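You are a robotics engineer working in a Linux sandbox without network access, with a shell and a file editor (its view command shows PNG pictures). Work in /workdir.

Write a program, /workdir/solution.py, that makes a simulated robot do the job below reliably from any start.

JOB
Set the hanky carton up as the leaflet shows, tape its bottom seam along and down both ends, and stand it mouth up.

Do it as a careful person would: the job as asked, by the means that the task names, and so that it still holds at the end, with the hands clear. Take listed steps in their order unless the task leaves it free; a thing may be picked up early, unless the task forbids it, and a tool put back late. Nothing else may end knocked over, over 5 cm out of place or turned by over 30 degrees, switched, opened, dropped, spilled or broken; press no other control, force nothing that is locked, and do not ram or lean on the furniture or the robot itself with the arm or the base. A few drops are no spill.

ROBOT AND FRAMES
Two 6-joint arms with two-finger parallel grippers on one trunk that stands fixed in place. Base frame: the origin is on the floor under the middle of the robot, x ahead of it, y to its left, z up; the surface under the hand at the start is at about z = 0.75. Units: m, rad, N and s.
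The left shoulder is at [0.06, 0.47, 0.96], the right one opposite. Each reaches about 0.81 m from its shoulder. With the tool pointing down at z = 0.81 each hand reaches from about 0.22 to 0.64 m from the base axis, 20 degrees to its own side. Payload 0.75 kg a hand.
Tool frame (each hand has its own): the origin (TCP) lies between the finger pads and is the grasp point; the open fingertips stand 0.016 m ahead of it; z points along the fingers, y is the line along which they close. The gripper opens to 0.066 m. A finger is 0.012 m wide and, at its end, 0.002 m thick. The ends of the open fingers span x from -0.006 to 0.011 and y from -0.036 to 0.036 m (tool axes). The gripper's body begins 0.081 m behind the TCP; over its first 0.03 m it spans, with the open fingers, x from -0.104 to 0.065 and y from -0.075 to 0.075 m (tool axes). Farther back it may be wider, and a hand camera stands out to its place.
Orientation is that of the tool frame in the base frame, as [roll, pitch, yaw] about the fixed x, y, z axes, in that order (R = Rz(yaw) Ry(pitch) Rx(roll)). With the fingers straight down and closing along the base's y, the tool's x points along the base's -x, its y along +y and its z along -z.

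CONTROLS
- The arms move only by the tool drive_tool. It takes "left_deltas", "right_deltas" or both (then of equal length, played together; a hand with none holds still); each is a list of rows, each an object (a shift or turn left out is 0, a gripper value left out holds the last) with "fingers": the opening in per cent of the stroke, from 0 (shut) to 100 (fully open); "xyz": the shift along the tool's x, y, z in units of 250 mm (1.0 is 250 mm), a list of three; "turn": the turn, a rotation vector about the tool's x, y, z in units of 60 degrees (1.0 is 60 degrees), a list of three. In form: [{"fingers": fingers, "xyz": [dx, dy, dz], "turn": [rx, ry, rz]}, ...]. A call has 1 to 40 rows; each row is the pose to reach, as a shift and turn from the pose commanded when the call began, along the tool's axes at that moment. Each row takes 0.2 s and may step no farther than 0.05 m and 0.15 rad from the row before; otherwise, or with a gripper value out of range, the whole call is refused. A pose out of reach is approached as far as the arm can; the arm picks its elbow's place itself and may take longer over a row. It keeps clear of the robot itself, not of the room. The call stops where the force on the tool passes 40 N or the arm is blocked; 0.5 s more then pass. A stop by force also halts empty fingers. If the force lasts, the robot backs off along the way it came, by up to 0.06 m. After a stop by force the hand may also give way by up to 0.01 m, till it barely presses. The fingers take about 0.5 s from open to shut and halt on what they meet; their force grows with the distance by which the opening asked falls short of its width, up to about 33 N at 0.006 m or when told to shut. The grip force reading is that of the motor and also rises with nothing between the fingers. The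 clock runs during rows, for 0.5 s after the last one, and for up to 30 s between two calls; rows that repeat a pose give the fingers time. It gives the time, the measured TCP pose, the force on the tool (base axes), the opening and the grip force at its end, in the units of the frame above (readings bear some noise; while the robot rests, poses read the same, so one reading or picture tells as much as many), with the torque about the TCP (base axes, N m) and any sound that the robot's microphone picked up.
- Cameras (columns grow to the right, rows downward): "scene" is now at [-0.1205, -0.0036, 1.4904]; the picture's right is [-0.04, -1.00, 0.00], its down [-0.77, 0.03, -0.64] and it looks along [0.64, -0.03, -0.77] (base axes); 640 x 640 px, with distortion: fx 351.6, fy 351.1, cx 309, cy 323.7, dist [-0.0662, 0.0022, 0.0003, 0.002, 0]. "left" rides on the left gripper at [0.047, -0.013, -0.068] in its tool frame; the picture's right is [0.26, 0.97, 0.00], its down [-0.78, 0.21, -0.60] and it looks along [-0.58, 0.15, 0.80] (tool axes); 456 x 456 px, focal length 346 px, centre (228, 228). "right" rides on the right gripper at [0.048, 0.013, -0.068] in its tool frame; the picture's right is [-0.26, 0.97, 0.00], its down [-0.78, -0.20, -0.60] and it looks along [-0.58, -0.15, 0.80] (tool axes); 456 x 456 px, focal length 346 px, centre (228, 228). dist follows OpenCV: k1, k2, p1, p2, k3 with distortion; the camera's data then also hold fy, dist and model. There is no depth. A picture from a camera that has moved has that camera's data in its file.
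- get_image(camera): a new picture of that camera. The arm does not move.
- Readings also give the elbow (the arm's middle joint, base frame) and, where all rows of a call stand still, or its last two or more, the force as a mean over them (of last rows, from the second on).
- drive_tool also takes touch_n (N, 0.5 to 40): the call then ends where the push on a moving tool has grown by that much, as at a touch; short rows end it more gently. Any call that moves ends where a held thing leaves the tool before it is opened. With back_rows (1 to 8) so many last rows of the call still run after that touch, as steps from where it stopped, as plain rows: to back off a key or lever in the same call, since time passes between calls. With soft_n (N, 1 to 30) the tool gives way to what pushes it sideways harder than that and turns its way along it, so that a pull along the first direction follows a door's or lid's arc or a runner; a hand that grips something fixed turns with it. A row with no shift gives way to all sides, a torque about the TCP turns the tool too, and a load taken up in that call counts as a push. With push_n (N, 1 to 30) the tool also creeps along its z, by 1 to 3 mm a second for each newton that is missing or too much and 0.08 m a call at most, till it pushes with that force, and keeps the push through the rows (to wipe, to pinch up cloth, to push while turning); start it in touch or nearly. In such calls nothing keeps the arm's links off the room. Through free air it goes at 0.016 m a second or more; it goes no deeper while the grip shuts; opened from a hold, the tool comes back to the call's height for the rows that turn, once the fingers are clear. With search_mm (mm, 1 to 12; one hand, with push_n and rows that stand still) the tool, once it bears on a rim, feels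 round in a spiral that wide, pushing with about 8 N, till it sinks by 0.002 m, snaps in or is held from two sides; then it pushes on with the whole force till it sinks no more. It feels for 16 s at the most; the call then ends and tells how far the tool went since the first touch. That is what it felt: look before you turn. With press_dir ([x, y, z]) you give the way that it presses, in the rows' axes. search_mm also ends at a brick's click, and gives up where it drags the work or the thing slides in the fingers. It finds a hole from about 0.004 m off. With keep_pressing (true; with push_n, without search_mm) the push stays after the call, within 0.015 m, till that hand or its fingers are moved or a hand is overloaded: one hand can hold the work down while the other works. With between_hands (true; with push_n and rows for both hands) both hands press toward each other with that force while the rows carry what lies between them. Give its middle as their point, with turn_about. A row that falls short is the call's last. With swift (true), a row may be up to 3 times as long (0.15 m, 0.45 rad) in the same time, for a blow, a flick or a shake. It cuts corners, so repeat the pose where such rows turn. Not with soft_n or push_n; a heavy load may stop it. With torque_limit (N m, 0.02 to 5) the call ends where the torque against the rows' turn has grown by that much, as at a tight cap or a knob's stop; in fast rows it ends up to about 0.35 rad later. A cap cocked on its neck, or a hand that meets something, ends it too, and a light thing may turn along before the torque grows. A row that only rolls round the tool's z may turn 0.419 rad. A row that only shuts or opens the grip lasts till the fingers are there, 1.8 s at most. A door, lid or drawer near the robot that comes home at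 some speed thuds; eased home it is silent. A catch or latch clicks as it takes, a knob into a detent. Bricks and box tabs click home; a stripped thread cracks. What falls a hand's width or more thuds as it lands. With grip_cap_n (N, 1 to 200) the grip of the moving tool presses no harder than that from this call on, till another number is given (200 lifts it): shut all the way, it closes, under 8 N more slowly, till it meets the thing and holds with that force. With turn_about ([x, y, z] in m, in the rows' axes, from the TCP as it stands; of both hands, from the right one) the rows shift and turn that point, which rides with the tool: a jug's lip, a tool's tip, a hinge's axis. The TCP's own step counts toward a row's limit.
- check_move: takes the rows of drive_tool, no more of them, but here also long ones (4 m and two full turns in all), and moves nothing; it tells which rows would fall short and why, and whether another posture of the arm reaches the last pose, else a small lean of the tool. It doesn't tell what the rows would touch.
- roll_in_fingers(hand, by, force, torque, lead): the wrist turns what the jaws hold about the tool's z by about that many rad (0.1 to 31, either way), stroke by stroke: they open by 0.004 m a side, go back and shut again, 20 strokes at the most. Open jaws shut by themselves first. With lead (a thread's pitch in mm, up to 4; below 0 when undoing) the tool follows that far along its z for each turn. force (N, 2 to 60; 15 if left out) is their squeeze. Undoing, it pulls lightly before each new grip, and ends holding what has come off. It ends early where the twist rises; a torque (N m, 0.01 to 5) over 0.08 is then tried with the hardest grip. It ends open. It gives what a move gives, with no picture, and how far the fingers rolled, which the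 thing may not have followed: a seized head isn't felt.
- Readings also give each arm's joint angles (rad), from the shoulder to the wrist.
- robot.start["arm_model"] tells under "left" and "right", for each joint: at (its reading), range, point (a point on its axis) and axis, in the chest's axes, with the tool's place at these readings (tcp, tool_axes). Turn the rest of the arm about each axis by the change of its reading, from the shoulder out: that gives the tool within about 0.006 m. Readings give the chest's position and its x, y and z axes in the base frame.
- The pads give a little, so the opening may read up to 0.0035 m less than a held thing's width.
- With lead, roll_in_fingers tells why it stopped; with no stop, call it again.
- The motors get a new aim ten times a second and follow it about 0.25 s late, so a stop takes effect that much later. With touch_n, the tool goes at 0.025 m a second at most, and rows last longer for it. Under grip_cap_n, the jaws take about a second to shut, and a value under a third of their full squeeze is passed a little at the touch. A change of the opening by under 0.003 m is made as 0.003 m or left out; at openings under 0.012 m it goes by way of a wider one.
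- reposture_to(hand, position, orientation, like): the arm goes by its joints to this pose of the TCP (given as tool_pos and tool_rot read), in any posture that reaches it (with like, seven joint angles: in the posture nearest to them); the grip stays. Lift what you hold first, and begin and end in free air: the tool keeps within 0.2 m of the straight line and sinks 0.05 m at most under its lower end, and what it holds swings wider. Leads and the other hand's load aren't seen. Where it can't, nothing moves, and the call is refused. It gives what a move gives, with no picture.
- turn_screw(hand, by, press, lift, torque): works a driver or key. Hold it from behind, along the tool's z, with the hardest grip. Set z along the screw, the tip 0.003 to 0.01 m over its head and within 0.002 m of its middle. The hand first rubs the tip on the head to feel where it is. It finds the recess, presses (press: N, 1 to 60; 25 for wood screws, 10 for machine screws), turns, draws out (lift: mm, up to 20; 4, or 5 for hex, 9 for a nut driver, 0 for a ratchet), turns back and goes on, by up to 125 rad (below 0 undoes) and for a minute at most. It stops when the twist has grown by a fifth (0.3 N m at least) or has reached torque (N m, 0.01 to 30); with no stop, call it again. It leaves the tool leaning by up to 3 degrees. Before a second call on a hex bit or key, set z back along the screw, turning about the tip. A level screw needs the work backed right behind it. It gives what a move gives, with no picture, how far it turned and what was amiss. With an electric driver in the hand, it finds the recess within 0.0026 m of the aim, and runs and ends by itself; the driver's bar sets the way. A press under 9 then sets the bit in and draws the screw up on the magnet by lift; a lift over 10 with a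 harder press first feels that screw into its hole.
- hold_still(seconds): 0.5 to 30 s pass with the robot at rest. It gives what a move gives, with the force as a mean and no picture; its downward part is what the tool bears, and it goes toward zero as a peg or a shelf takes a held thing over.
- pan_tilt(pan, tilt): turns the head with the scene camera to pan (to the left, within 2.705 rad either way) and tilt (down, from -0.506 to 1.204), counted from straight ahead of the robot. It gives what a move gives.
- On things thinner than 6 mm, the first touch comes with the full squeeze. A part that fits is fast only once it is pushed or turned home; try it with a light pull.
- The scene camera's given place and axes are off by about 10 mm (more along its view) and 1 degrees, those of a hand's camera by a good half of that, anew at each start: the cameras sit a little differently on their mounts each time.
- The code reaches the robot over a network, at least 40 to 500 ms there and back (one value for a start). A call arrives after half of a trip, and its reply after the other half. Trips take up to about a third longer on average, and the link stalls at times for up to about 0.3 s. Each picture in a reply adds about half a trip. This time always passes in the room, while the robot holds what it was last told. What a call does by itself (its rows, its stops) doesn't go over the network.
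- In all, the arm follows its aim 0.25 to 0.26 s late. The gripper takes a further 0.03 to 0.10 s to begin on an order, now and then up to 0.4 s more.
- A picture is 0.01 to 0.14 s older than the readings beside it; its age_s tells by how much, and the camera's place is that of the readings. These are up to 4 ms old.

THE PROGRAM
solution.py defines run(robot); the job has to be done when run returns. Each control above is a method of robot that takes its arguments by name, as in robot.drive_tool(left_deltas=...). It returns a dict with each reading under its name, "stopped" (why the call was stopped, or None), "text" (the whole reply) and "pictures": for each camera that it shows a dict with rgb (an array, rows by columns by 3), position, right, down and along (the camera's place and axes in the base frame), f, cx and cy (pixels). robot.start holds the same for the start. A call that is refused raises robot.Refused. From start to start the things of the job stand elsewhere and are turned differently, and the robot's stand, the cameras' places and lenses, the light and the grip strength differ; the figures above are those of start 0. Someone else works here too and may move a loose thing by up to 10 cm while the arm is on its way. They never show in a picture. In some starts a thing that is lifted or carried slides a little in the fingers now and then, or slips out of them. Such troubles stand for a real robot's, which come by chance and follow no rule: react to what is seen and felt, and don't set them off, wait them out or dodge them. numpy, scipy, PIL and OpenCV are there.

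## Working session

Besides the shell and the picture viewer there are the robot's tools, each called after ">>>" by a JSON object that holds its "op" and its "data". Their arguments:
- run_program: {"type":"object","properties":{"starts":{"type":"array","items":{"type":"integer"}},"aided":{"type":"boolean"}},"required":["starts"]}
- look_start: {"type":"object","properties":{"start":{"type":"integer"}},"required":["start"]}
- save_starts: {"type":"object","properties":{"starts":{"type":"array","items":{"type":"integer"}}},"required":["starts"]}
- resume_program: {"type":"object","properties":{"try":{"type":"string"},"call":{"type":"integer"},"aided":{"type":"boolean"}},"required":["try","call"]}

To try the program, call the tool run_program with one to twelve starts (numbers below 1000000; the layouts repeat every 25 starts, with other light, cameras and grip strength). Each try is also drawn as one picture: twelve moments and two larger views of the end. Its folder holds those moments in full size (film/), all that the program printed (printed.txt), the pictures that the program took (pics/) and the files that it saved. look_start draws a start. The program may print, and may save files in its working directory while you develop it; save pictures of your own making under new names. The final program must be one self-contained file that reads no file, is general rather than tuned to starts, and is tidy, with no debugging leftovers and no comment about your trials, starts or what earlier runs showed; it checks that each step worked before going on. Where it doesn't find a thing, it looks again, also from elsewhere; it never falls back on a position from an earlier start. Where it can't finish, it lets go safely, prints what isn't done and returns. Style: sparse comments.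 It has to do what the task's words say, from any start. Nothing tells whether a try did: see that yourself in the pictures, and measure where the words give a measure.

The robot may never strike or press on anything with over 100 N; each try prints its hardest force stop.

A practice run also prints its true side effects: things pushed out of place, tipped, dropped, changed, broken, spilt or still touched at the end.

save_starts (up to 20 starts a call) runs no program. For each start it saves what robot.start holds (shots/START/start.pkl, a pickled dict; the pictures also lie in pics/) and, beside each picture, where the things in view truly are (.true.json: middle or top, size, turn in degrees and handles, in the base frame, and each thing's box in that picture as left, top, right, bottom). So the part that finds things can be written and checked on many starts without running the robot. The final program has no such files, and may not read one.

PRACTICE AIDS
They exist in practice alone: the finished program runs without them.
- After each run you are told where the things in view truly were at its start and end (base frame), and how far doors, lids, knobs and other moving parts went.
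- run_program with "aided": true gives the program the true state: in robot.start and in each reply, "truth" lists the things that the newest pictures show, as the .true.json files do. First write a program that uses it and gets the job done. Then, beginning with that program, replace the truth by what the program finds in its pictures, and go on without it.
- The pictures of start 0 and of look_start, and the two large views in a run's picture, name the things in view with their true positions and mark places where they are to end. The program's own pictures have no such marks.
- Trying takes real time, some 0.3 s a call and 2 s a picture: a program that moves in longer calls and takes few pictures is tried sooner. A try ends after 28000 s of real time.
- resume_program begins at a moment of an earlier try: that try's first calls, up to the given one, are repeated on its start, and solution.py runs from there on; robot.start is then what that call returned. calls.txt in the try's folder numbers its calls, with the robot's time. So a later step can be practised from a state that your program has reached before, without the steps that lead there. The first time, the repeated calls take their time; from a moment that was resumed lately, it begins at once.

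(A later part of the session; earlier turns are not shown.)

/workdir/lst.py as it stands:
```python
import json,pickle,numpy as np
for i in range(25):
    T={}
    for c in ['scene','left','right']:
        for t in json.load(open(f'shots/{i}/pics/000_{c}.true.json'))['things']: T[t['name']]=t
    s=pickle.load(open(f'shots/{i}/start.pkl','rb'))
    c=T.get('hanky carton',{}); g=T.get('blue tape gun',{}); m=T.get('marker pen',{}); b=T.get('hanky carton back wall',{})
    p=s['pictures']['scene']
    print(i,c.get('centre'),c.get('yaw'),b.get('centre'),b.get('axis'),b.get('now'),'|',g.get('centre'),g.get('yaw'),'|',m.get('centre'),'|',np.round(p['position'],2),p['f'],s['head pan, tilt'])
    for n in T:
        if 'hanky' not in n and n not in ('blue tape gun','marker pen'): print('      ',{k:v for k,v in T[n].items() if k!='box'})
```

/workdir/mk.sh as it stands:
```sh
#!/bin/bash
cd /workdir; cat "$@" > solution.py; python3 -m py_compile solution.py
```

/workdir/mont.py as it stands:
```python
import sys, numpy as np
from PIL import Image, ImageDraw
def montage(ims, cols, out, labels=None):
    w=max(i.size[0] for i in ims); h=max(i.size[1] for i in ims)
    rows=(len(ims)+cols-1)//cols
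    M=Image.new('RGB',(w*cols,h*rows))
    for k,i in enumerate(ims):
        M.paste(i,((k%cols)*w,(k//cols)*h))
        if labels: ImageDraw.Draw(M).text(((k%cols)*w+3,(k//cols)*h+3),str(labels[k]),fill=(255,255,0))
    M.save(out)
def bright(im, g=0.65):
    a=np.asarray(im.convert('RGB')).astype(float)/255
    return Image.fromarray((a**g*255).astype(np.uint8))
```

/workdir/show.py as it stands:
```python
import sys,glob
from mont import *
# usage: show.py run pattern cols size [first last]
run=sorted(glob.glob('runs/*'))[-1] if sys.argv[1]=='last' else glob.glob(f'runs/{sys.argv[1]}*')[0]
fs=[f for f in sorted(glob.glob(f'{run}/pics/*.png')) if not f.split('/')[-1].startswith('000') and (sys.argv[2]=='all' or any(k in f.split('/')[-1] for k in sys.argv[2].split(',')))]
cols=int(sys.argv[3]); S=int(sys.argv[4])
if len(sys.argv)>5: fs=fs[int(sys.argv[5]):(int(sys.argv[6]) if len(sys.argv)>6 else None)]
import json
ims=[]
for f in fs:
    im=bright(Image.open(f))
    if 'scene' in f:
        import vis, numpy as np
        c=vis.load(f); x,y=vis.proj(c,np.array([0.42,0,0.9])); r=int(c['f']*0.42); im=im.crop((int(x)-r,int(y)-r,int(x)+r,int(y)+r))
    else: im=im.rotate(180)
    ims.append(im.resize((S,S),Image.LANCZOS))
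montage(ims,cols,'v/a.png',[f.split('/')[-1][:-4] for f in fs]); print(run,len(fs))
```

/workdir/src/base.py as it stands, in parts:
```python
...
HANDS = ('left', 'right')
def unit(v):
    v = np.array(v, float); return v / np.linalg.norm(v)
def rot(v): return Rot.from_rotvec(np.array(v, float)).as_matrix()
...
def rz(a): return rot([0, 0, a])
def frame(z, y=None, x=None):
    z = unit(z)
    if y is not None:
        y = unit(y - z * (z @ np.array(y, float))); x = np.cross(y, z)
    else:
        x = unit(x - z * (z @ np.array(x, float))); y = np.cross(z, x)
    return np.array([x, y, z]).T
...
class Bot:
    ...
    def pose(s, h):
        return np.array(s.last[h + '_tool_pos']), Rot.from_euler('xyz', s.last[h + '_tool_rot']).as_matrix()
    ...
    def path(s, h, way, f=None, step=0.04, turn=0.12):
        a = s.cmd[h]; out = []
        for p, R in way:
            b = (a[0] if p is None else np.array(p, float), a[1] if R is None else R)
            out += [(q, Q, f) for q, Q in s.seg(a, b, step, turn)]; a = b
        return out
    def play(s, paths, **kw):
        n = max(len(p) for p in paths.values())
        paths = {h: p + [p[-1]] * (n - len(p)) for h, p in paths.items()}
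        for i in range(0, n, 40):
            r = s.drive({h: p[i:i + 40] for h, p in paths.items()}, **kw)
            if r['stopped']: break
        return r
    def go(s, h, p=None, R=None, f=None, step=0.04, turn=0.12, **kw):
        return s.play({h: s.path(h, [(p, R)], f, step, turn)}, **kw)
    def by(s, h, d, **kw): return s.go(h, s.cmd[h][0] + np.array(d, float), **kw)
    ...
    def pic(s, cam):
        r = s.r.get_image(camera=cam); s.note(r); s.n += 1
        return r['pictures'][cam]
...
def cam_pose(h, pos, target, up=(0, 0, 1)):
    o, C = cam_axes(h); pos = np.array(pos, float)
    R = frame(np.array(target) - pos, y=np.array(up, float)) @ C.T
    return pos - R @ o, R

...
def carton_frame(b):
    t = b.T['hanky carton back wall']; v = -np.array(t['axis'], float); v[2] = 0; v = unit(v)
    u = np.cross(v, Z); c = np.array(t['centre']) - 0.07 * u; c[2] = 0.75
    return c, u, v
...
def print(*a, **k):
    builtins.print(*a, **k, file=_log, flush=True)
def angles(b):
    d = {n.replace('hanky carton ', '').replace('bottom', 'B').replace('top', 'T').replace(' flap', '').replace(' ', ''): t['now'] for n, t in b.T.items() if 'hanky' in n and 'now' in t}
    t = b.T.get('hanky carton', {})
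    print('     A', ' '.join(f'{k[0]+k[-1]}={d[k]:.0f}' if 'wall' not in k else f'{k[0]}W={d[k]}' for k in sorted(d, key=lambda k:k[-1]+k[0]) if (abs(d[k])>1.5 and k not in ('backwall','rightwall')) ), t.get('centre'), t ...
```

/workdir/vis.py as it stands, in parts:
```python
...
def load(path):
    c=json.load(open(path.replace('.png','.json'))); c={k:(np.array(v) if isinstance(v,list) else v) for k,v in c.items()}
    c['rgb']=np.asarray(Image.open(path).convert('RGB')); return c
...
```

View /workdir/v/a.png

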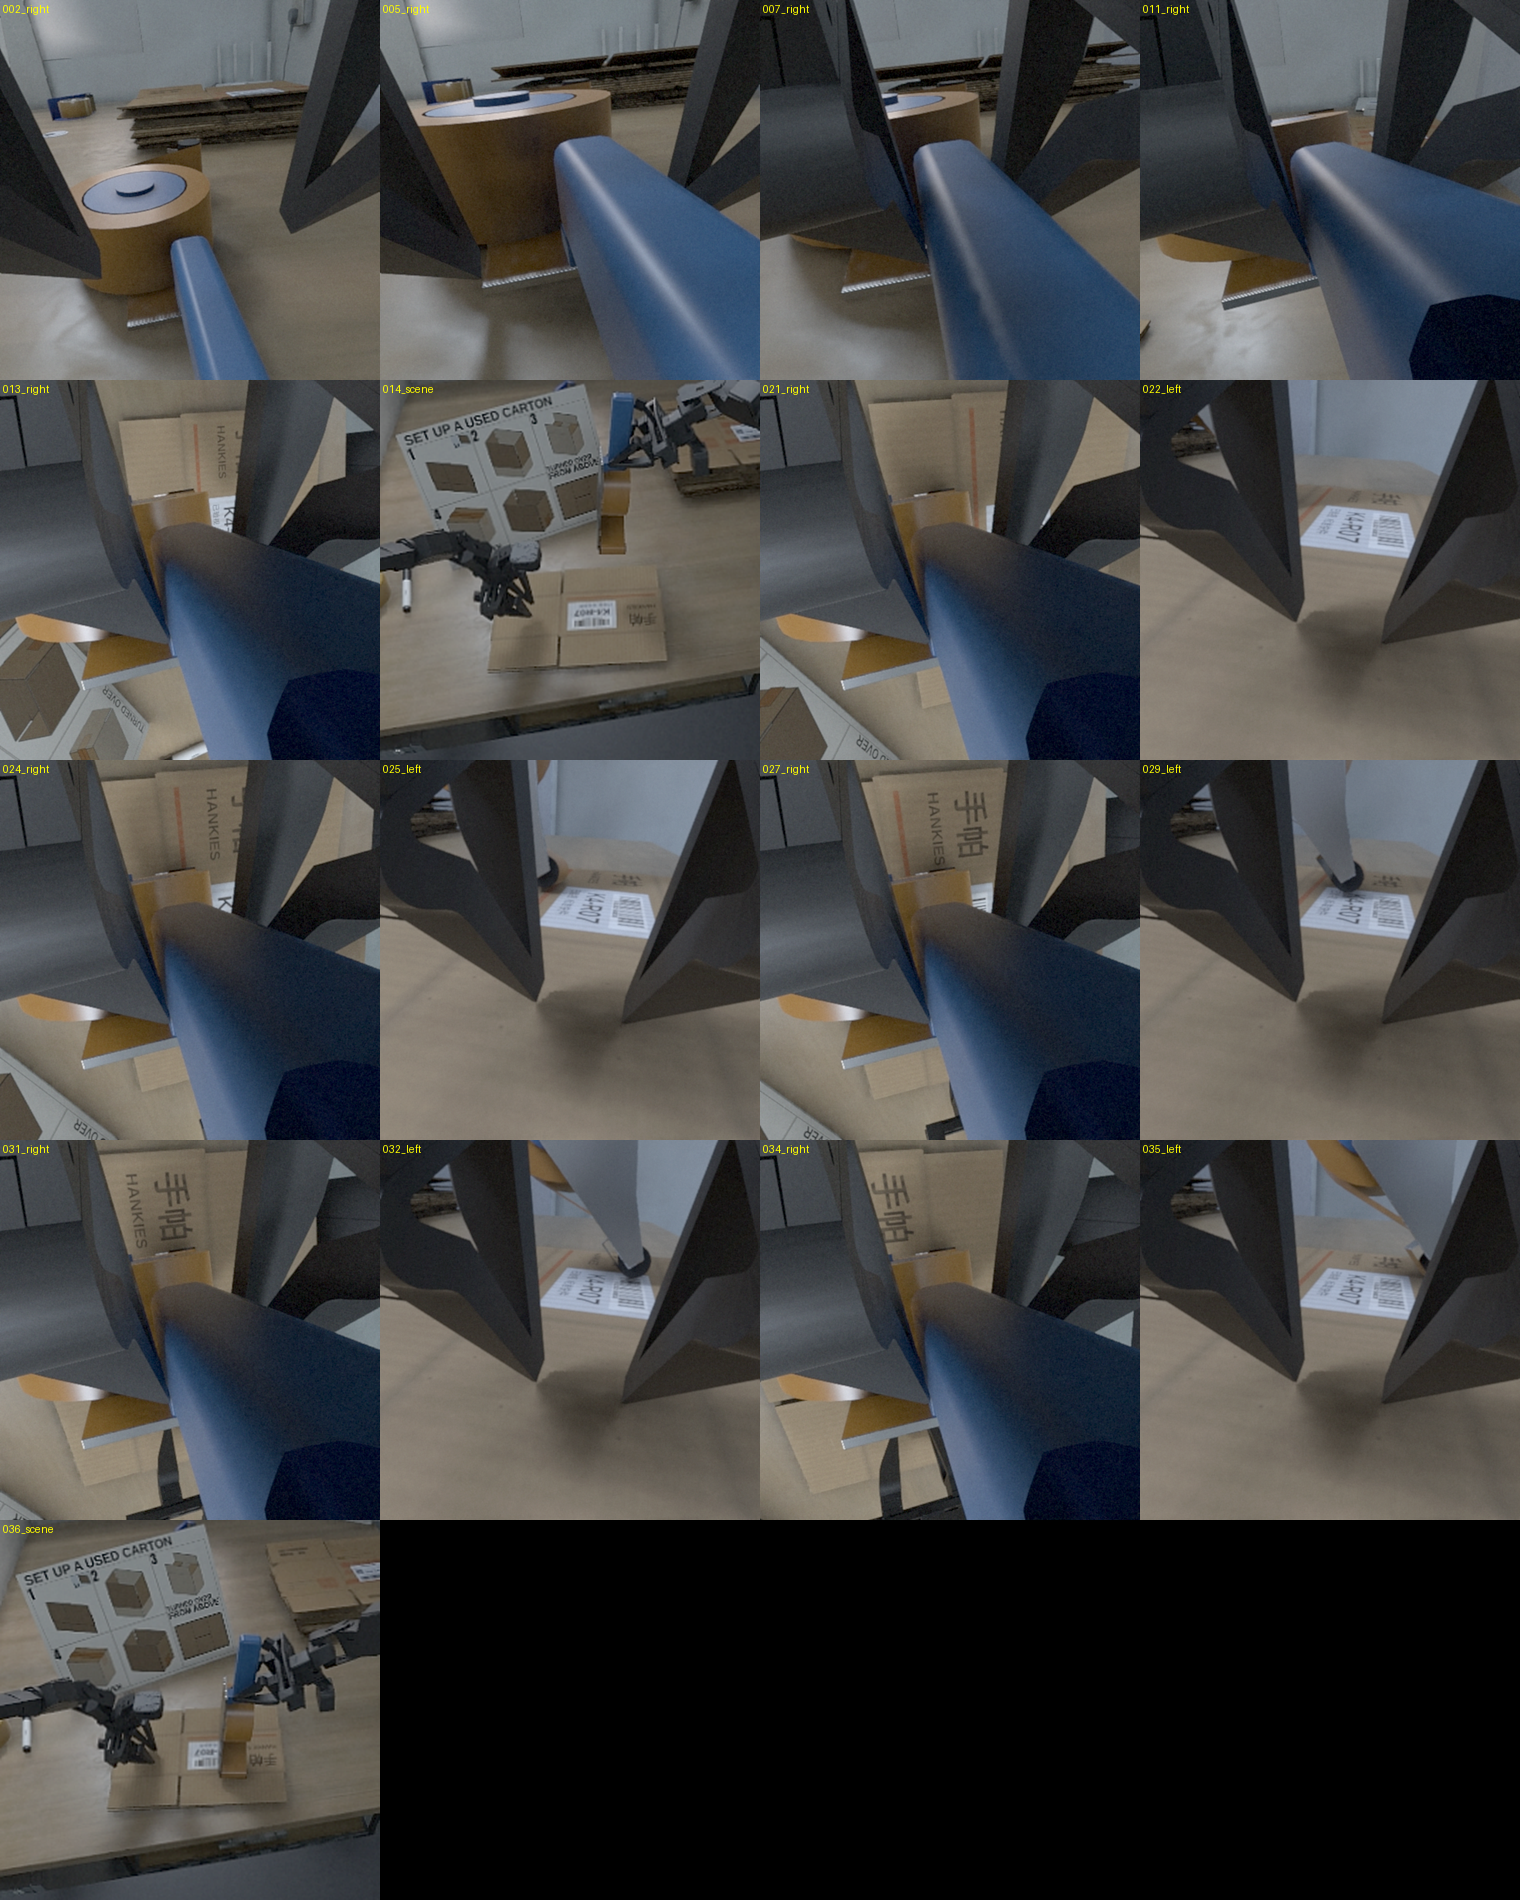

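```bash
cd /workdir && ls runs/012_start6 runs/012_start6/film && python3 -c "
from PIL import Image
from mont import *
import glob
print(Image.open('runs/012_start6/film.png').size)
ims=[bright(Image.open(f'runs/012_start6/pics/{n}.png')).rotate(180).crop((130,0,456,300)).resize((652,600),Image.LANCZOS) for n in ('029_left','032_left')]
montage(ims,2,'v/a.png',['a','b'])
"
```

```text
runs/012_start6:
calls.txt
film
film.png
log.txt
pics
printed.txt
rec.pkl
solution.py

runs/012_start6/film:
00_0s.png
01_5s.png
02_5s.png
03_11s.png
04_16s.png
05_16s.png
06_22s.png
07_22s.png
08_27s.png
09_32s.png
10_32s.png
11_32s.png
(1280, 1000)
```

View /workdir/v/a.png

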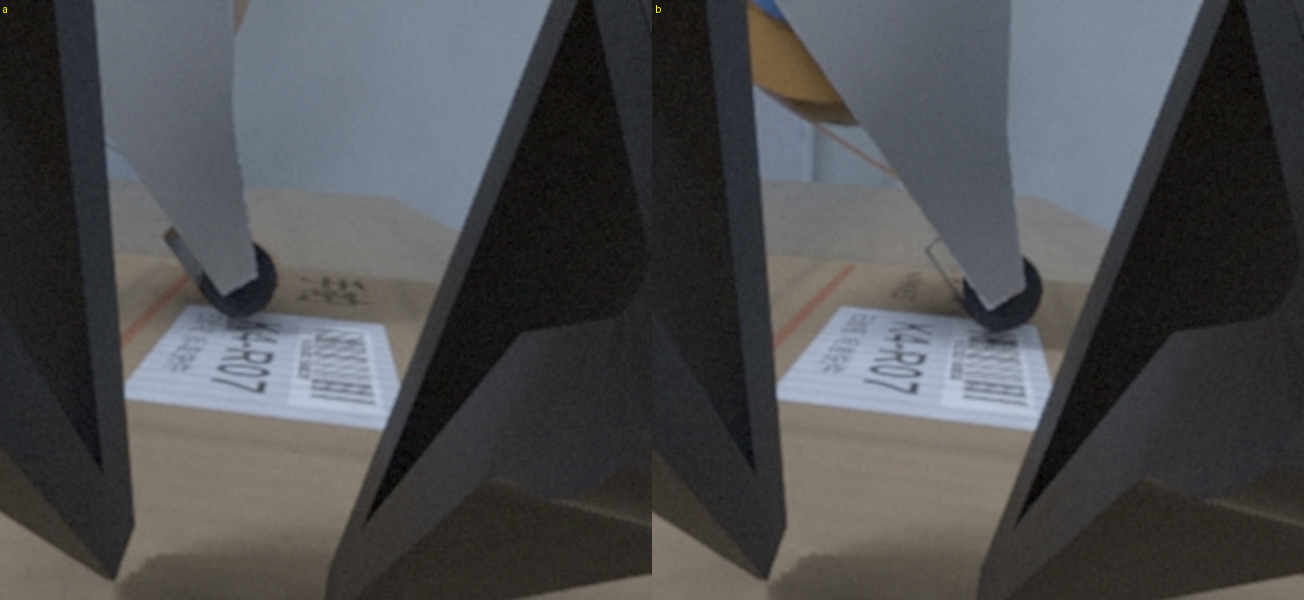

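View /workdir/runs/012_start6/film.png

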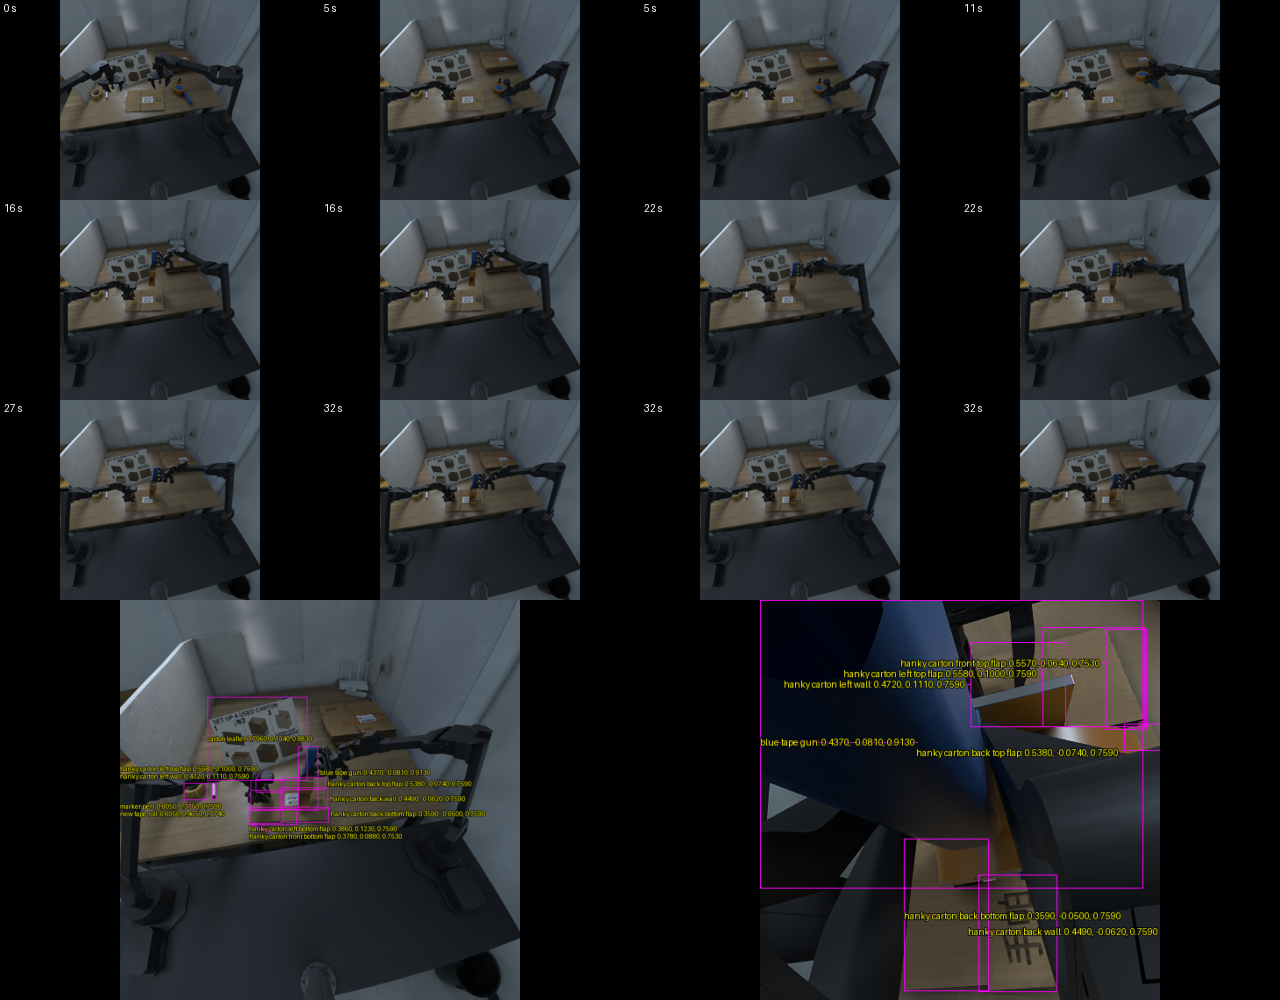

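```bash
cd /workdir && tail -5 runs/012_start6/calls.txt | cut -c1-200 && cat > src/e9.py <<'EOF'
ROLLER=np.array([0.1055,-0.060,0.0])
def gun_axes(phi,travel):
    t=unit(travel); gz=np.cross(Z,t)*1.0
    gx=-t*np.cos(phi)+Z*np.sin(phi)
    return np.array([gx,np.cross(gz,gx),gz]).T
def run(robot):
    b=Bot(robot)
    b.pic('scene')
    c,u,v=carton_frame(b)
    t=np.radians(30+8)
    Rg=frame([np.sin(t),0,-np.cos(t)],y=[0,1,0]); pg=np.array([-0.080,-0.026,-0.004])
    def tool(O,G): return O+G@pg,G@Rg
    def gun():
        p,R=b.pose('right'); G=R@Rg.T; O=p-G@pg; g=b.T['blue tape gun']
        print('   gun pred centre',(O+G@[-0.035,-0.0095,0]).round(3),'handle',(O+G@[-0.1287,-0.0258,0]).round(3),'true',g['centre'],g.get('handles'),g['yaw'],g['tilt'],[n for n in b.T if 'tape' in n])
    tr=-v
    def at(roller,phi,**kw):
        G=gun_axes(np.radians(phi),tr); p,R=tool(roller-G@ROLLER,G); return b.go('right',p,R,**kw)
    b.by('right',0.05*Z)
    for phi,dz,S in ((300,0.03,c+0.1*u+0.05*v),(250,0.03,c+0.1*u+0.02*v)):
        at(S+0.07*Z,phi)
        b.by('right',-0.08*Z,touch_n=3); gun()
        b.by('right',-dz*Z); b.pic('left'); gun()
        for k in range(2):
            b.by('right',0.035*tr,step=0.008); b.pic('left'); gun()
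        b.by('right',(dz+0.04)*Z,step=0.01); b.pic('left'); b.pic('scene'); gun()
EOF
./mk.sh src/base.py src/e9.py
```

```text
28 29.6 s get_image
29 31.3 s drive_tool
30 31.4 s get_image
31 31.6 s get_image
32 31.8 s get_image
```

>>> {"op": "resume_program", "data": {"try": "012_start6", "call": 32, "aided": true}}

```text
start 6: the program ran to its end; ended at 57 s after 24 calls; force stops 0; side effects: tape gun is still touched; picture: runs/013_start6/film.png
truly, at the start (base frame, m): hanky carton middle [0.466, 0.077, 0.751], turned -97.0 degrees; hanky carton left bottom flap middle [0.384, 0.123, 0.757], turned to 0.0 degrees (shut 90.0, open 0.0); hanky carton back bottom flap middle [0.359, -0.05, 0.76], turned to 0.0 degrees (shut 90.0, open 0.0); hanky carton front bottom flap middle [0.377, 0.089, 0.751], turned to 0.0 degrees (shut 90.0, open 0.0); hanky carton left wall middle [0.471, 0.112, 0.757], turned to 2.0 degrees (shut 90.0, open 0.0); hanky carton back wall middle [0.449, -0.062, 0.76], turned to 178.0 degrees (shut 90.0, open 0.0); hanky carton left top flap middle [0.557, 0.101, 0.757], turned to 0.0 degrees (shut 90.0, open 0.0); hanky carton back top flap middle [0.538, -0.073, 0.76], turned to 0.0 degrees (shut 90.0, open 0.0); blue tape gun middle [0.466, -0.352, 0.779], turned 8.0 degrees; marker pen middle [0.605, 0.375, 0.759], turned 7.0 degrees; new tape roll middle [0.605, 0.465, 0.774], turned -90.0 degrees
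truly, at the end (base frame, m): hanky carton left wall middle [0.473, 0.111, 0.757], turned to 2.0 degrees (shut 90.0, open 0.0); blue tape gun middle [0.483, -0.098, 0.909], turned 176.0 degrees; hanky carton left bottom flap middle [0.387, 0.123, 0.757], turned to 0.0 degrees (shut 90.0, open 0.0); hanky carton front bottom flap middle [0.378, 0.089, 0.752], turned to 0.1 degrees (shut 90.0, open 0.0); hanky carton left top flap middle [0.559, 0.099, 0.757], turned to 0.0 degrees (shut 90.0, open 0.0); hanky carton front top flap middle [0.557, 0.063, 0.752], turned to 0.1 degrees (shut 90.0, open 0.0); hanky carton back wall middle [0.448, -0.063, 0.76], turned to 178.0 degrees (shut 90.0, open 0.0); hanky carton back bottom flap middle [0.359, -0.05, 0.76], turned to 0.4 degrees (shut 90.0, open 0.0); hanky carton back top flap middle [0.538, -0.075, 0.76], turned to 0.4 degrees (shut 90.0, open 0.0); marker pen middle [0.605, 0.375, 0.759], turned 7.0 degrees; carton leaflet middle [0.796, 0.104, 0.883], turned -73.0 degrees; new tape roll middle [0.605, 0.465, 0.774], turned -90.0 degrees
truly, parts that move: hanky carton left bottom flap turns from 90 (shut) to 0 (open) degrees: 0 at the start, 0 to 0 on the way, 0 at the end; hanky carton back bottom flap turns from 90 (shut) to 0 (open) degrees: 0 at the start, 0 to 0.4 on the way, 0.4 at the end; hanky carton front bottom flap turns from 90 (shut) to 0 (open) degrees: 0 at the start, 0 to 0.1 on the way, 0.1 at the end; hanky carton left wall turns from 90 (shut) to 0 (open) degrees: 2 at the start, 2 to 2 on the way, 2 at the end; hanky carton back wall turns from 90 (shut) to 0 (open) degrees: 178 at the start, 178 to 178 on the way, 178 at the end; hanky carton left top flap turns from 90 (shut) to 0 (open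) degrees: 0 at the start, 0 to 0 on the way, 0 at the end; hanky carton back top flap turns from 90 (shut) to 0 (open) degrees: 0 at the start, 0 to 0.5 on the way, 0.4 at the end; flat cup carton first short base flap turns from 90 (shut) to 0 (open) degrees: 0.1 at the start, 0.1 to 0.1 on the way, 0.1 at the end
```

```bash
cd /workdir && cat runs/013_start6/log.txt | cut -c1-220 && python3 show.py last all 4 380
```

```text
[33.2] r p=[414 -89 977] e=[ -8  -2 -28] F=[ 1  1 -7] w=21
[34.8] r p=[426 -84 974] e=[ -7   2 -24] F=[ 4  3 -6] w=22
[37.6] r p=[428 -86 947] e=[-4  1 29] F=[1 1 0] w=22
   !! stopped in row 2 (right hand): the force on the tool changed
   gun pred centre [ 0.465 -0.094  0.918] handle [ 0.402 -0.086  0.988] true [0.467, -0.085, 0.918] [[0.401, -0.081, 0.986]] -4.0 89 ['blue tape gun', 'new tape roll']
[38.4] r p=[432 -82 939] e=[ 4  4 22] F=[-1  0 10] w=22
   gun pred centre [ 0.471 -0.089  0.912] handle [ 0.403 -0.083  0.979] true [0.473, -0.08, 0.915] [[0.402, -0.078, 0.977]] -2.0 90 ['blue tape gun', 'new tape roll']
[40.3] r p=[400 -80 930] e=[ 7  1 14] F=[4 1 5] w=23
   gun pred centre [ 0.439 -0.088  0.904] handle [ 0.371 -0.081  0.97 ] true [0.444, -0.079, 0.91] [[0.368, -0.076, 0.966]] -2.0 89 ['blue tape gun', 'new tape roll']
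[42.1] r p=[363 -74 930] e=[ 5  2 13] F=[2 2 4] w=23
   gun pred centre [ 0.402 -0.082  0.903] handle [ 0.335 -0.075  0.97 ] true [0.408, -0.073, 0.91] [[0.332, -0.07, 0.966]] -2.0 90 ['blue tape gun', 'new tape roll']
[44.4] r p=[355 -80 971] e=[ -3  -3 -16] F=[ 0  1 -5] w=22
   gun pred centre [ 0.391 -0.089  0.94 ] handle [ 0.331 -0.079  1.013] true [0.394, -0.08, 0.939] [[0.329, -0.076, 1.009]] -3.0 90 ['blue tape gun', 'new tape roll']
[47.1] r p=[ 561 -107  975] e=[ 1 -4 -7] F=[-6 -2 -5] w=22
[49.7] r p=[ 561 -106  943] e=[ 1 -3 40] F=[-2  0 -1] w=22
   !! stopped in row 2 (right hand): the force on the tool changed
   gun pred centre [ 0.559 -0.11   0.895] handle [ 0.578 -0.112  0.988] true [0.558, -0.106, 0.889] [[0.572, -0.11, 0.983]] 168.0 91 ['blue tape gun', 'new tape roll']
[50.5] r p=[ 563 -103  932] e=[ 2  3 19] F=[2 0 5] w=22
   gun pred centre [ 0.559 -0.106  0.884] handle [ 0.581 -0.111  0.977] true [0.556, -0.103, 0.878] [[0.579, -0.109, 0.97]] 169.0 91 ['blue tape gun', 'new tape roll']
[52.3] r p=[ 529 -100  919] e=[3 1 6] F=[6 2 5] w=23
   gun pred centre [ 0.524 -0.104  0.872] handle [ 0.549 -0.108  0.963] true [0.517, -0.099, 0.867] [[0.55, -0.106, 0.956]] 170.0 91 ['blue tape gun', 'new tape roll']
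[54.2] r p=[493 -96 918] e=[2 1 5] F=[5 2 5] w=23
   gun pred centre [ 0.488 -0.099  0.871] handle [ 0.513 -0.103  0.962] true [0.481, -0.094, 0.867] [[0.514, -0.101, 0.956]] 170.0 91 ['blue tape gun', 'new tape roll']
[56.6] r p=[488 -97 963] e=[ -3   0 -20] F=[ 0  2 -7] w=22
   gun pred centre [ 0.486 -0.101  0.916] handle [ 0.506 -0.102  1.008] true [0.483, -0.098, 0.909] [[0.502, -0.099, 1.003]] 176.0 90 ['blue tape gun', 'new tape roll']
runs/013_start6 12
```

View /workdir/v/a.png

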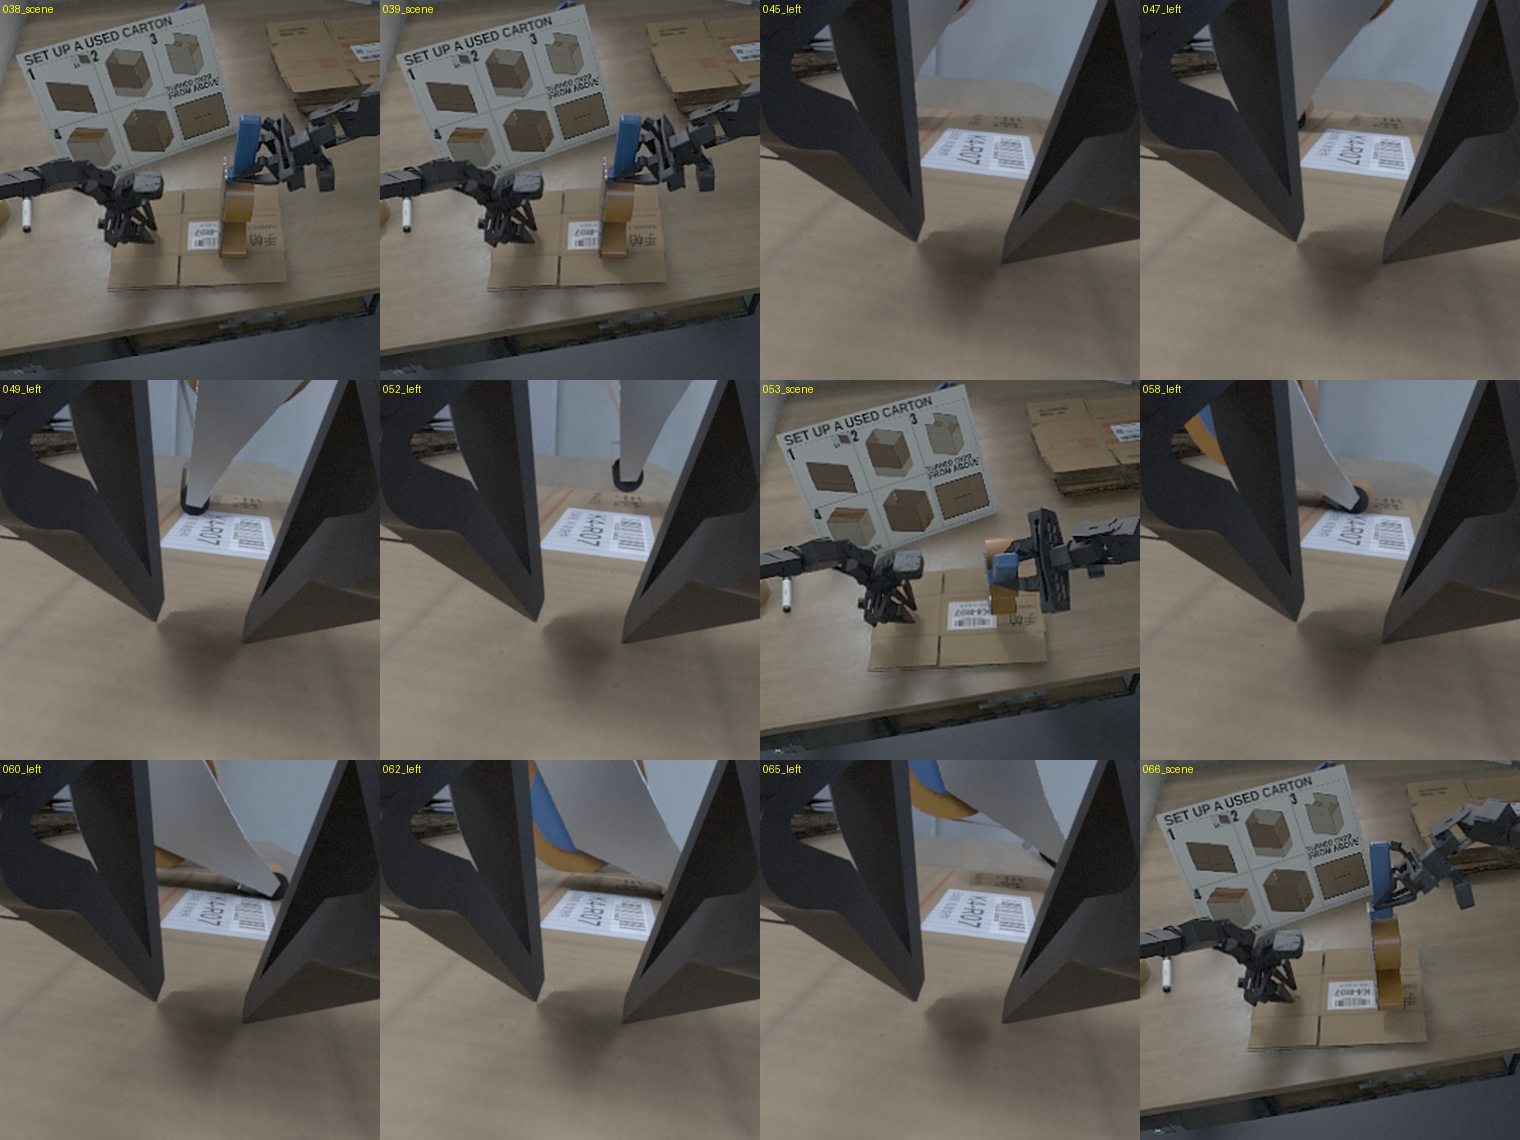

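```bash
cd /workdir && python3 - <<'EOF'
s=open('src/e9.py').read()
i=s.index("    b.by('right',0.05*Z)")
s=s[:i]+'''    b.play({'right':b.path('right',[(b.cmd['right'][0]+0.07*Z,None)]),'left':b.path('left',[(b.cmd['left'][0]+0.04*Z,None),cam_pose('left',c-0.33*u-0.03*v+0.13*Z,c-0.1*u-0.03*v+0.02*Z,up=u)],f=0.066)})
    for phi,dz,S in ((290,0.02,c-0.105*u+0.01*v),):
        at(S+0.07*Z,phi); b.pic('left')
        b.by('right',-0.08*Z,touch_n=3); gun()
        b.by('right',-dz*Z); b.pic('left'); gun()
        for k in range(3):
            b.by('right',0.03*tr,step=0.008); b.pic('left'); gun(); angles(b)
        b.by('right',(dz+0.04)*Z,step=0.01); b.pic('left'); b.pic('scene'); gun()
'''
open('src/e10.py','w').write(s)
EOF
./mk.sh src/base.py src/e10.py
```

```text
(no output)
```

>>> {"op": "resume_program", "data": {"try": "012_start6", "call": 32, "aided": true}}

```text
start 6: the program ran to its end; ended at 47 s after 16 calls; force stops 0; side effects: tape gun is still touched; picture: runs/014_start6/film.png
truly, at the start (base frame, m): hanky carton middle [0.466, 0.077, 0.751], turned -97.0 degrees; hanky carton left bottom flap middle [0.384, 0.123, 0.757], turned to 0.0 degrees (shut 90.0, open 0.0); hanky carton back bottom flap middle [0.359, -0.05, 0.76], turned to 0.0 degrees (shut 90.0, open 0.0); hanky carton front bottom flap middle [0.377, 0.089, 0.751], turned to 0.0 degrees (shut 90.0, open 0.0); hanky carton left wall middle [0.471, 0.112, 0.757], turned to 2.0 degrees (shut 90.0, open 0.0); hanky carton back wall middle [0.449, -0.062, 0.76], turned to 178.0 degrees (shut 90.0, open 0.0); hanky carton left top flap middle [0.557, 0.101, 0.757], turned to 0.0 degrees (shut 90.0, open 0.0); hanky carton back top flap middle [0.538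, -0.073, 0.76], turned to 0.0 degrees (shut 90.0, open 0.0); blue tape gun middle [0.466, -0.352, 0.779], turned 8.0 degrees; marker pen middle [0.605, 0.375, 0.759], turned 7.0 degrees; new tape roll middle [0.605, 0.465, 0.774], turned -90.0 degrees
truly, at the end (base frame, m): hanky carton middle [0.453, 0.085, 0.751], turned -90.0 degrees; blue tape gun middle [0.38, 0.12, 0.932], turned -18.0 degrees; hanky carton left wall middle [0.453, 0.12, 0.757], turned to 2.0 degrees (shut 90.0, open 0.0); hanky carton left top flap middle [0.54, 0.12, 0.757], turned to 0.0 degrees (shut 90.0, open 0.0); hanky carton left bottom flap middle [0.366, 0.12, 0.757], turned to 0.3 degrees (shut 90.0, open 0.0); marker pen middle [0.605, 0.375, 0.759], turned 7.0 degrees; hanky carton front top flap middle [0.544, 0.085, 0.752], turned to 0.1 degrees (shut 90.0, open 0.0); hanky carton front bottom flap middle [0.363, 0.085, 0.752], turned to 0.1 degrees (shut 90.0, open 0.0); new tape roll middle [0.605, 0.465, 0.774], turned -90.0 degrees; hanky carton back bottom flap middle [0.363, -0.055, 0.759], turned to 0.5 degrees (shut 90.0, open 0.0); hanky carton back wall middle [0.453, -0.055, 0.76], turned to 178.0 degrees (shut 90.0, open 0.0); hanky carton back top flap middle [0.544, -0.055, 0.76], turned to 0.4 degrees (shut 90.0, open 0.0); carton leaflet middle [0.796, 0.104, 0.883], turned -73.0 degrees; top desk drawers desk drawer middle [0.405, 0.54, 0.482], slid to 0.0 (shut 0.0, open 0.335)
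truly, parts that move: hanky carton left bottom flap turns from 90 (shut) to 0 (open) degrees: 0 at the start, 0 to 0.3 on the way, 0.3 at the end; hanky carton back bottom flap turns from 90 (shut) to 0 (open) degrees: 0 at the start, 0 to 0.5 on the way, 0.5 at the end; hanky carton front bottom flap turns from 90 (shut) to 0 (open) degrees: 0 at the start, 0 to 0.1 on the way, 0.1 at the end; hanky carton left wall turns from 90 (shut) to 0 (open) degrees: 2 at the start, 2 to 2 on the way, 2 at the end; hanky carton back wall turns from 90 (shut) to 0 (open) degrees: 178 at the start, 178 to 178 on the way, 178 at the end; hanky carton left top flap turns from 90 (shut) to 0 (open) degrees: 0 at the start, 0 to 0 on the way, 0 at the end; hanky carton back top flap turns from 90 (shut) to 0 (open) degrees: 0 at the start, 0 to 0.4 on the way, 0.4 at the end; hanky carton front top flap turns from 90 (shut) to 0 (open) degrees: 0.1 at the start, 0.1 to 0.1 on the way, 0.1 at the end
```

```bash
cd /workdir && cat runs/014_start6/log.txt | cut -c1-220 && python3 show.py last all 4 380 1
```

```text
[34.2] r p=[414 -88 998] e=[ -8   0 -27] F=[ 1  2 -6] w=22
[34.2] l p=[462 261 836] e=[ 0 -3 -6] F=[ 4 -2 -2] w=66
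[36.2] r p=[435 119 984] e=[-16   1 -22] F=[-5 -6 -4] w=22
[38.9] r p=[438 120 954] e=[-13   1  28] F=[1 0 2] w=22
   !! stopped in row 2 (right hand): the force on the tool changed
   gun pred centre [0.469 0.112 0.918] handle [0.42  0.119 0.999] true [0.468, 0.116, 0.921] [[0.417, 0.122, 1.001]] -10.0 87 ['blue tape gun', 'new tape roll']
[39.8] r p=[440 121 953] e=[ 2  1 19] F=[0 0 5] w=22
   gun pred centre [0.472 0.114 0.918] handle [0.421 0.119 0.998] true [0.471, 0.118, 0.921] [[0.417, 0.123, 0.999]] -6.0 89 ['blue tape gun', 'new tape roll']
[41.4] r p=[418 124 949] e=[10  0 15] F=[3 4 6] w=22
   gun pred centre [0.452 0.116 0.916] handle [0.397 0.122 0.993] true [0.451, 0.12, 0.919] [[0.392, 0.126, 0.994]] -7.0 88 ['blue tape gun', 'new tape roll']
     A lW=2.0 [0.453, 0.085, 0.751] -90.0 0 [0.453, -0.055, 0.76]
[43.1] r p=[389 128 949] e=[10  0 15] F=[3 4 7] w=22
   gun pred centre [0.422 0.121 0.916] handle [0.368 0.126 0.993] true [0.421, 0.125, 0.919] [[0.363, 0.13, 0.994]] -7.0 88 ['blue tape gun', 'new tape roll']
     A lW=2.0 [0.453, 0.085, 0.751] -90.0 0 [0.453, -0.055, 0.76]
[44.7] r p=[358 132 949] e=[10  0 15] F=[3 4 7] w=22
   gun pred centre [0.392 0.125 0.915] handle [0.338 0.13  0.993] true [0.392, 0.128, 0.919] [[0.333, 0.134, 0.994]] -7.0 88 ['blue tape gun', 'new tape roll']
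     A lW=2.0 [0.453, 0.085, 0.751] -90.0 0 [0.453, -0.055, 0.76]
[47.0] r p=[350 127 964] e=[  1  -4 -30] F=[ 2  2 -7] w=22
   gun pred centre [0.38  0.117 0.928] handle [0.333 0.129 1.01 ] true [0.38, 0.12, 0.932] [[0.33, 0.132, 1.011]] -18.0 84 ['blue tape gun', 'new tape roll']
runs/014_start6 8
```

View /workdir/v/a.png

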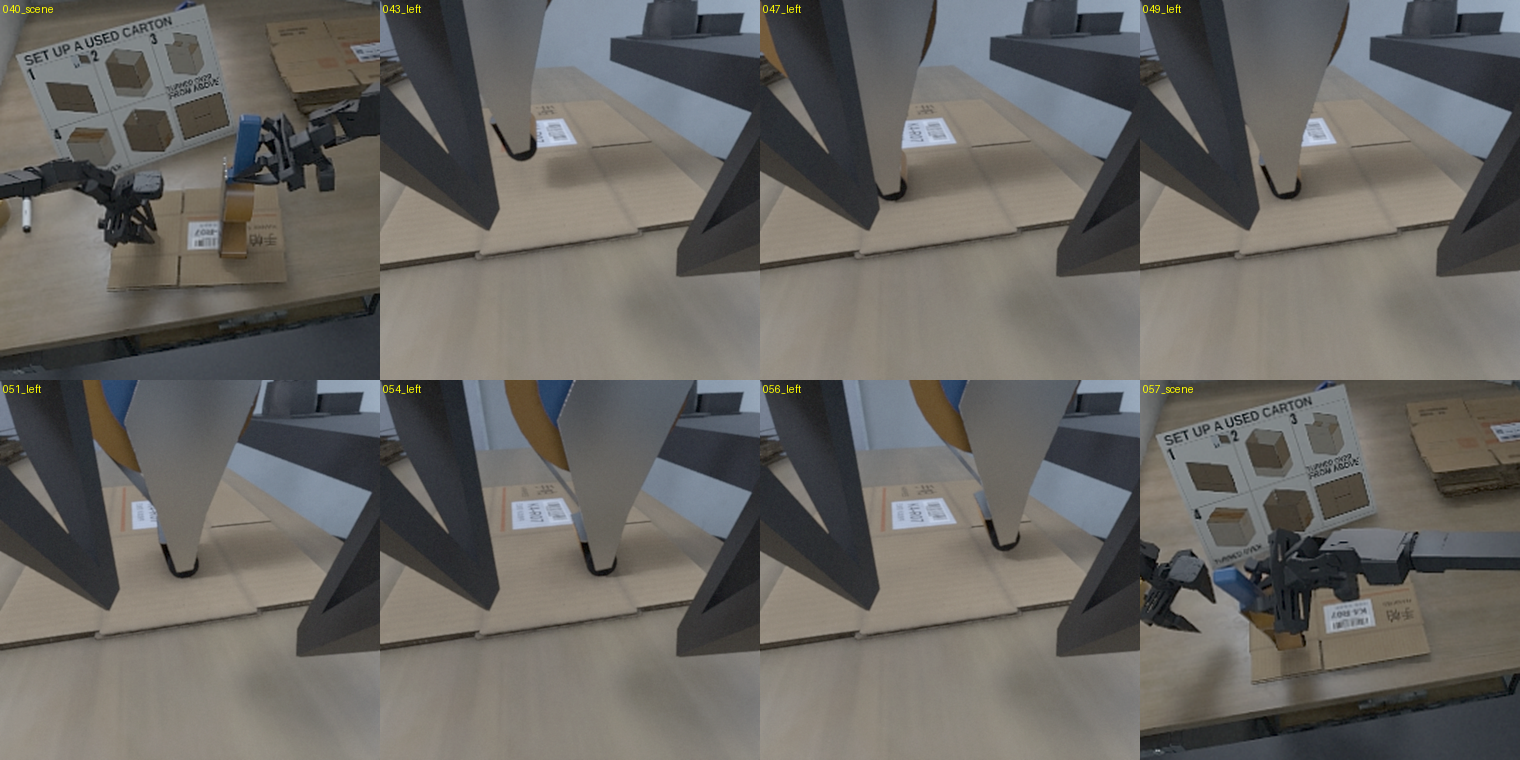

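```bash
cd /workdir && python3 - <<'EOF'
import json,glob
f=sorted(glob.glob('shots/6/pics/*scene*.true.json'))[0]
d=json.load(open(f))
for t in (d if isinstance(d,list) else d['things']):
    if 'hanky' in t['name'] and ('wall' in t['name'] or t['name']=='hanky carton' or 'left bottom' in t['name']): print(t)
EOF
tail -3 runs/011_start6/calls.txt; tail -12 runs/011_start6/log.txt | cut -c1-200; grep -n -i "leaflet" lst.py | head
```

```text
{'name': 'hanky carton', 'centre': [0.466, 0.077, 0.751], 'size': [0.21, 0.11, 0.003], 'yaw': -97.0, 'tilt': 0, 'foot_top_z': [0.75, 0.753]}
{'name': 'hanky carton left bottom flap', 'centre': [0.384, 0.123, 0.757], 'handles': [[0.355, 0.104, 0.758]], 'moves': 'turns', 'axis': [-0.13, -0.99, 0.03], 'pivot': [0.42, 0.119, 0.757], 'now': 0.0, 'shut_open': [90.0, 0.0], 'box': [206, 333, 257, 358]}
{'name': 'hanky carton left wall', 'centre': [0.471, 0.112, 0.757], 'moves': 'turns', 'axis': [-0.99, 0.13, 0.0], 'pivot': [0.462, 0.043, 0.758], 'now': 2.0, 'shut_open': [90.0, 0.0], 'box': [209, 304, 259, 337]}
{'name': 'hanky carton back wall', 'centre': [0.449, -0.062, 0.76], 'moves': 'turns', 'axis': [-0.99, 0.13, 0.0], 'pivot': [0.435, -0.166, 0.758], 'now': 178.0, 'shut_open': [90.0, 0.0], 'box': [257, 300, 332, 334]}
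31 36.5 s get_image
32 42.2 s hold_still
33 42.3 s get_image
     A lW=133.7 [0.46, 0.017, 0.799] -95.0 27 [0.463, 0.055, 0.936]
[477. 141. 871.] [450. -58. 896.] [-0.  0.  0.] [0. 3. 6.]
     A lW=129.8 [0.459, -0.005, 0.777] -96.0 14 [0.465, 0.054, 0.907]
[478. 153. 862.] [450. -75. 877.] [ 1.  2. -0.] [3. 1. 1.]
     A lW=115.7 [0.459, 0.0, 0.759] -96.0 4 [0.464, 0.05, 0.893]
[478. 158. 852.] [444. -84. 861.] [ 0. -0.  2.] [ 4.  3. -1.]
     A lW=109.5 [0.459, 0.0, 0.751] -96.0 0 [0.464, 0.047, 0.887]
[479. 168. 842.] [444. -94. 850.] [ 1. -1.  2.] [ 4.  2. -2.]
     A lW=105.9 [0.459, 0.0, 0.751] -96.0 0 [0.463, 0.038, 0.889]
[484. 209. 834.] [ 438. -133.  851.] [ 2. -1. -2.] [ 4.  3. -1.]
     A lW=85.8 [0.459, 0.0, 0.751] -96.0 0 [0.458, -0.01, 0.894]
     A lW=85.2 [0.459, 0.0, 0.751] -96.0 0 [0.458, -0.012, 0.894]
```

```bash
cd /workdir && cat > src/e11.py <<'EOF'
def run(robot):
    b=Bot(robot); b.showq=True
    b.pic('scene')
    t=b.T['hanky carton']; u=rz(np.radians(t['yaw']))[:,0]; v=np.cross(Z,u)
    C=(np.array(t['centre'])+b.T['hanky carton back wall']['centre'])/2
    S={'left':-1,'right':1}
    def both(way,f=None,**kw):
        P={}
        for h in HANDS: P[h]=b.path(h,way(S[h],h),f)
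        return b.play(P,**kw)
    R0=lambda s: frame(-s*u,x=-Z)
    both(lambda s,h:[(C+s*0.2*u+0.08*Z,None),(C+s*0.17*u+0.05*Z,R0(s)),(C+s*0.145*u+0.025*Z,R0(s))],0.066)
    b.pic('scene')
    both(lambda s,h:[(C+s*0.10*u+0.025*Z,None)]); angles(b)
    both(lambda s,h:[(C+s*0.10*u+0.14*Z,None)]); angles(b)
    Q=rot(-u*np.pi/2)
    D=np.array([0.42,0,0.875]); u2=np.array([0,-1.,0]); Y=rz(np.radians(-90-t['yaw']))
    both(lambda s,h:[(D+s*0.10*u2+0.09*Z+Y@Q@(0.025*Z),Y@Q@R0(s))]); b.pic('scene'); angles(b)
    both(lambda s,h:[(b.cmd[h][0]-0.095*Z,None)]); angles(b)
    both(lambda s,h:[(b.cmd[h][0]+s*0.06*u2,None)]); b.pic('scene'); angles(b)
    t=b.T['hanky carton']; u=rz(np.radians(t['yaw']))[:,0]
    C=(np.array(t['centre'])+b.T['hanky carton back wall']['centre'])/2
    H=lambda s: C+s*0.105*u+0.052*Z
    def tool(s,a,e,r=0.05):
        a=np.radians(a); e=np.radians(e); R=frame(-s*u*np.cos(e)-Z*np.sin(e),x=s*u*np.sin(e)-Z*np.cos(e))
        return H(s)+r*(Z*np.cos(a)-s*u*np.sin(a))-0.016*R[:,2],R
    both(lambda s,h:[(H(s)+s*0.07*u+0.07*Z,tool(s,0,30)[1]),tool(s,-20,30)],0.03)
    for a,e in ((30,35),(60,50),(90,60)):
        both(lambda s,h:[tool(s,a,e)]); angles(b)
    b.pic('scene')
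    both(lambda s,h:[tool(s,60,60),tool(s,10,50)]); angles(b)
    both(lambda s,h:[tool(s,60,60),tool(s,90,65),tool(s,120,70)]); angles(b)
    both(lambda s,h:[tool(s,145,80)]); angles(b); b.pic('scene')
    both(lambda s,h:[tool(s,100,70),tool(s,50,60),(H(s)+s*0.08*u+0.12*Z,None)]); b.pic('scene'); angles(b)
EOF
./mk.sh src/base.py src/e11.py
```

```text
(no output)
```

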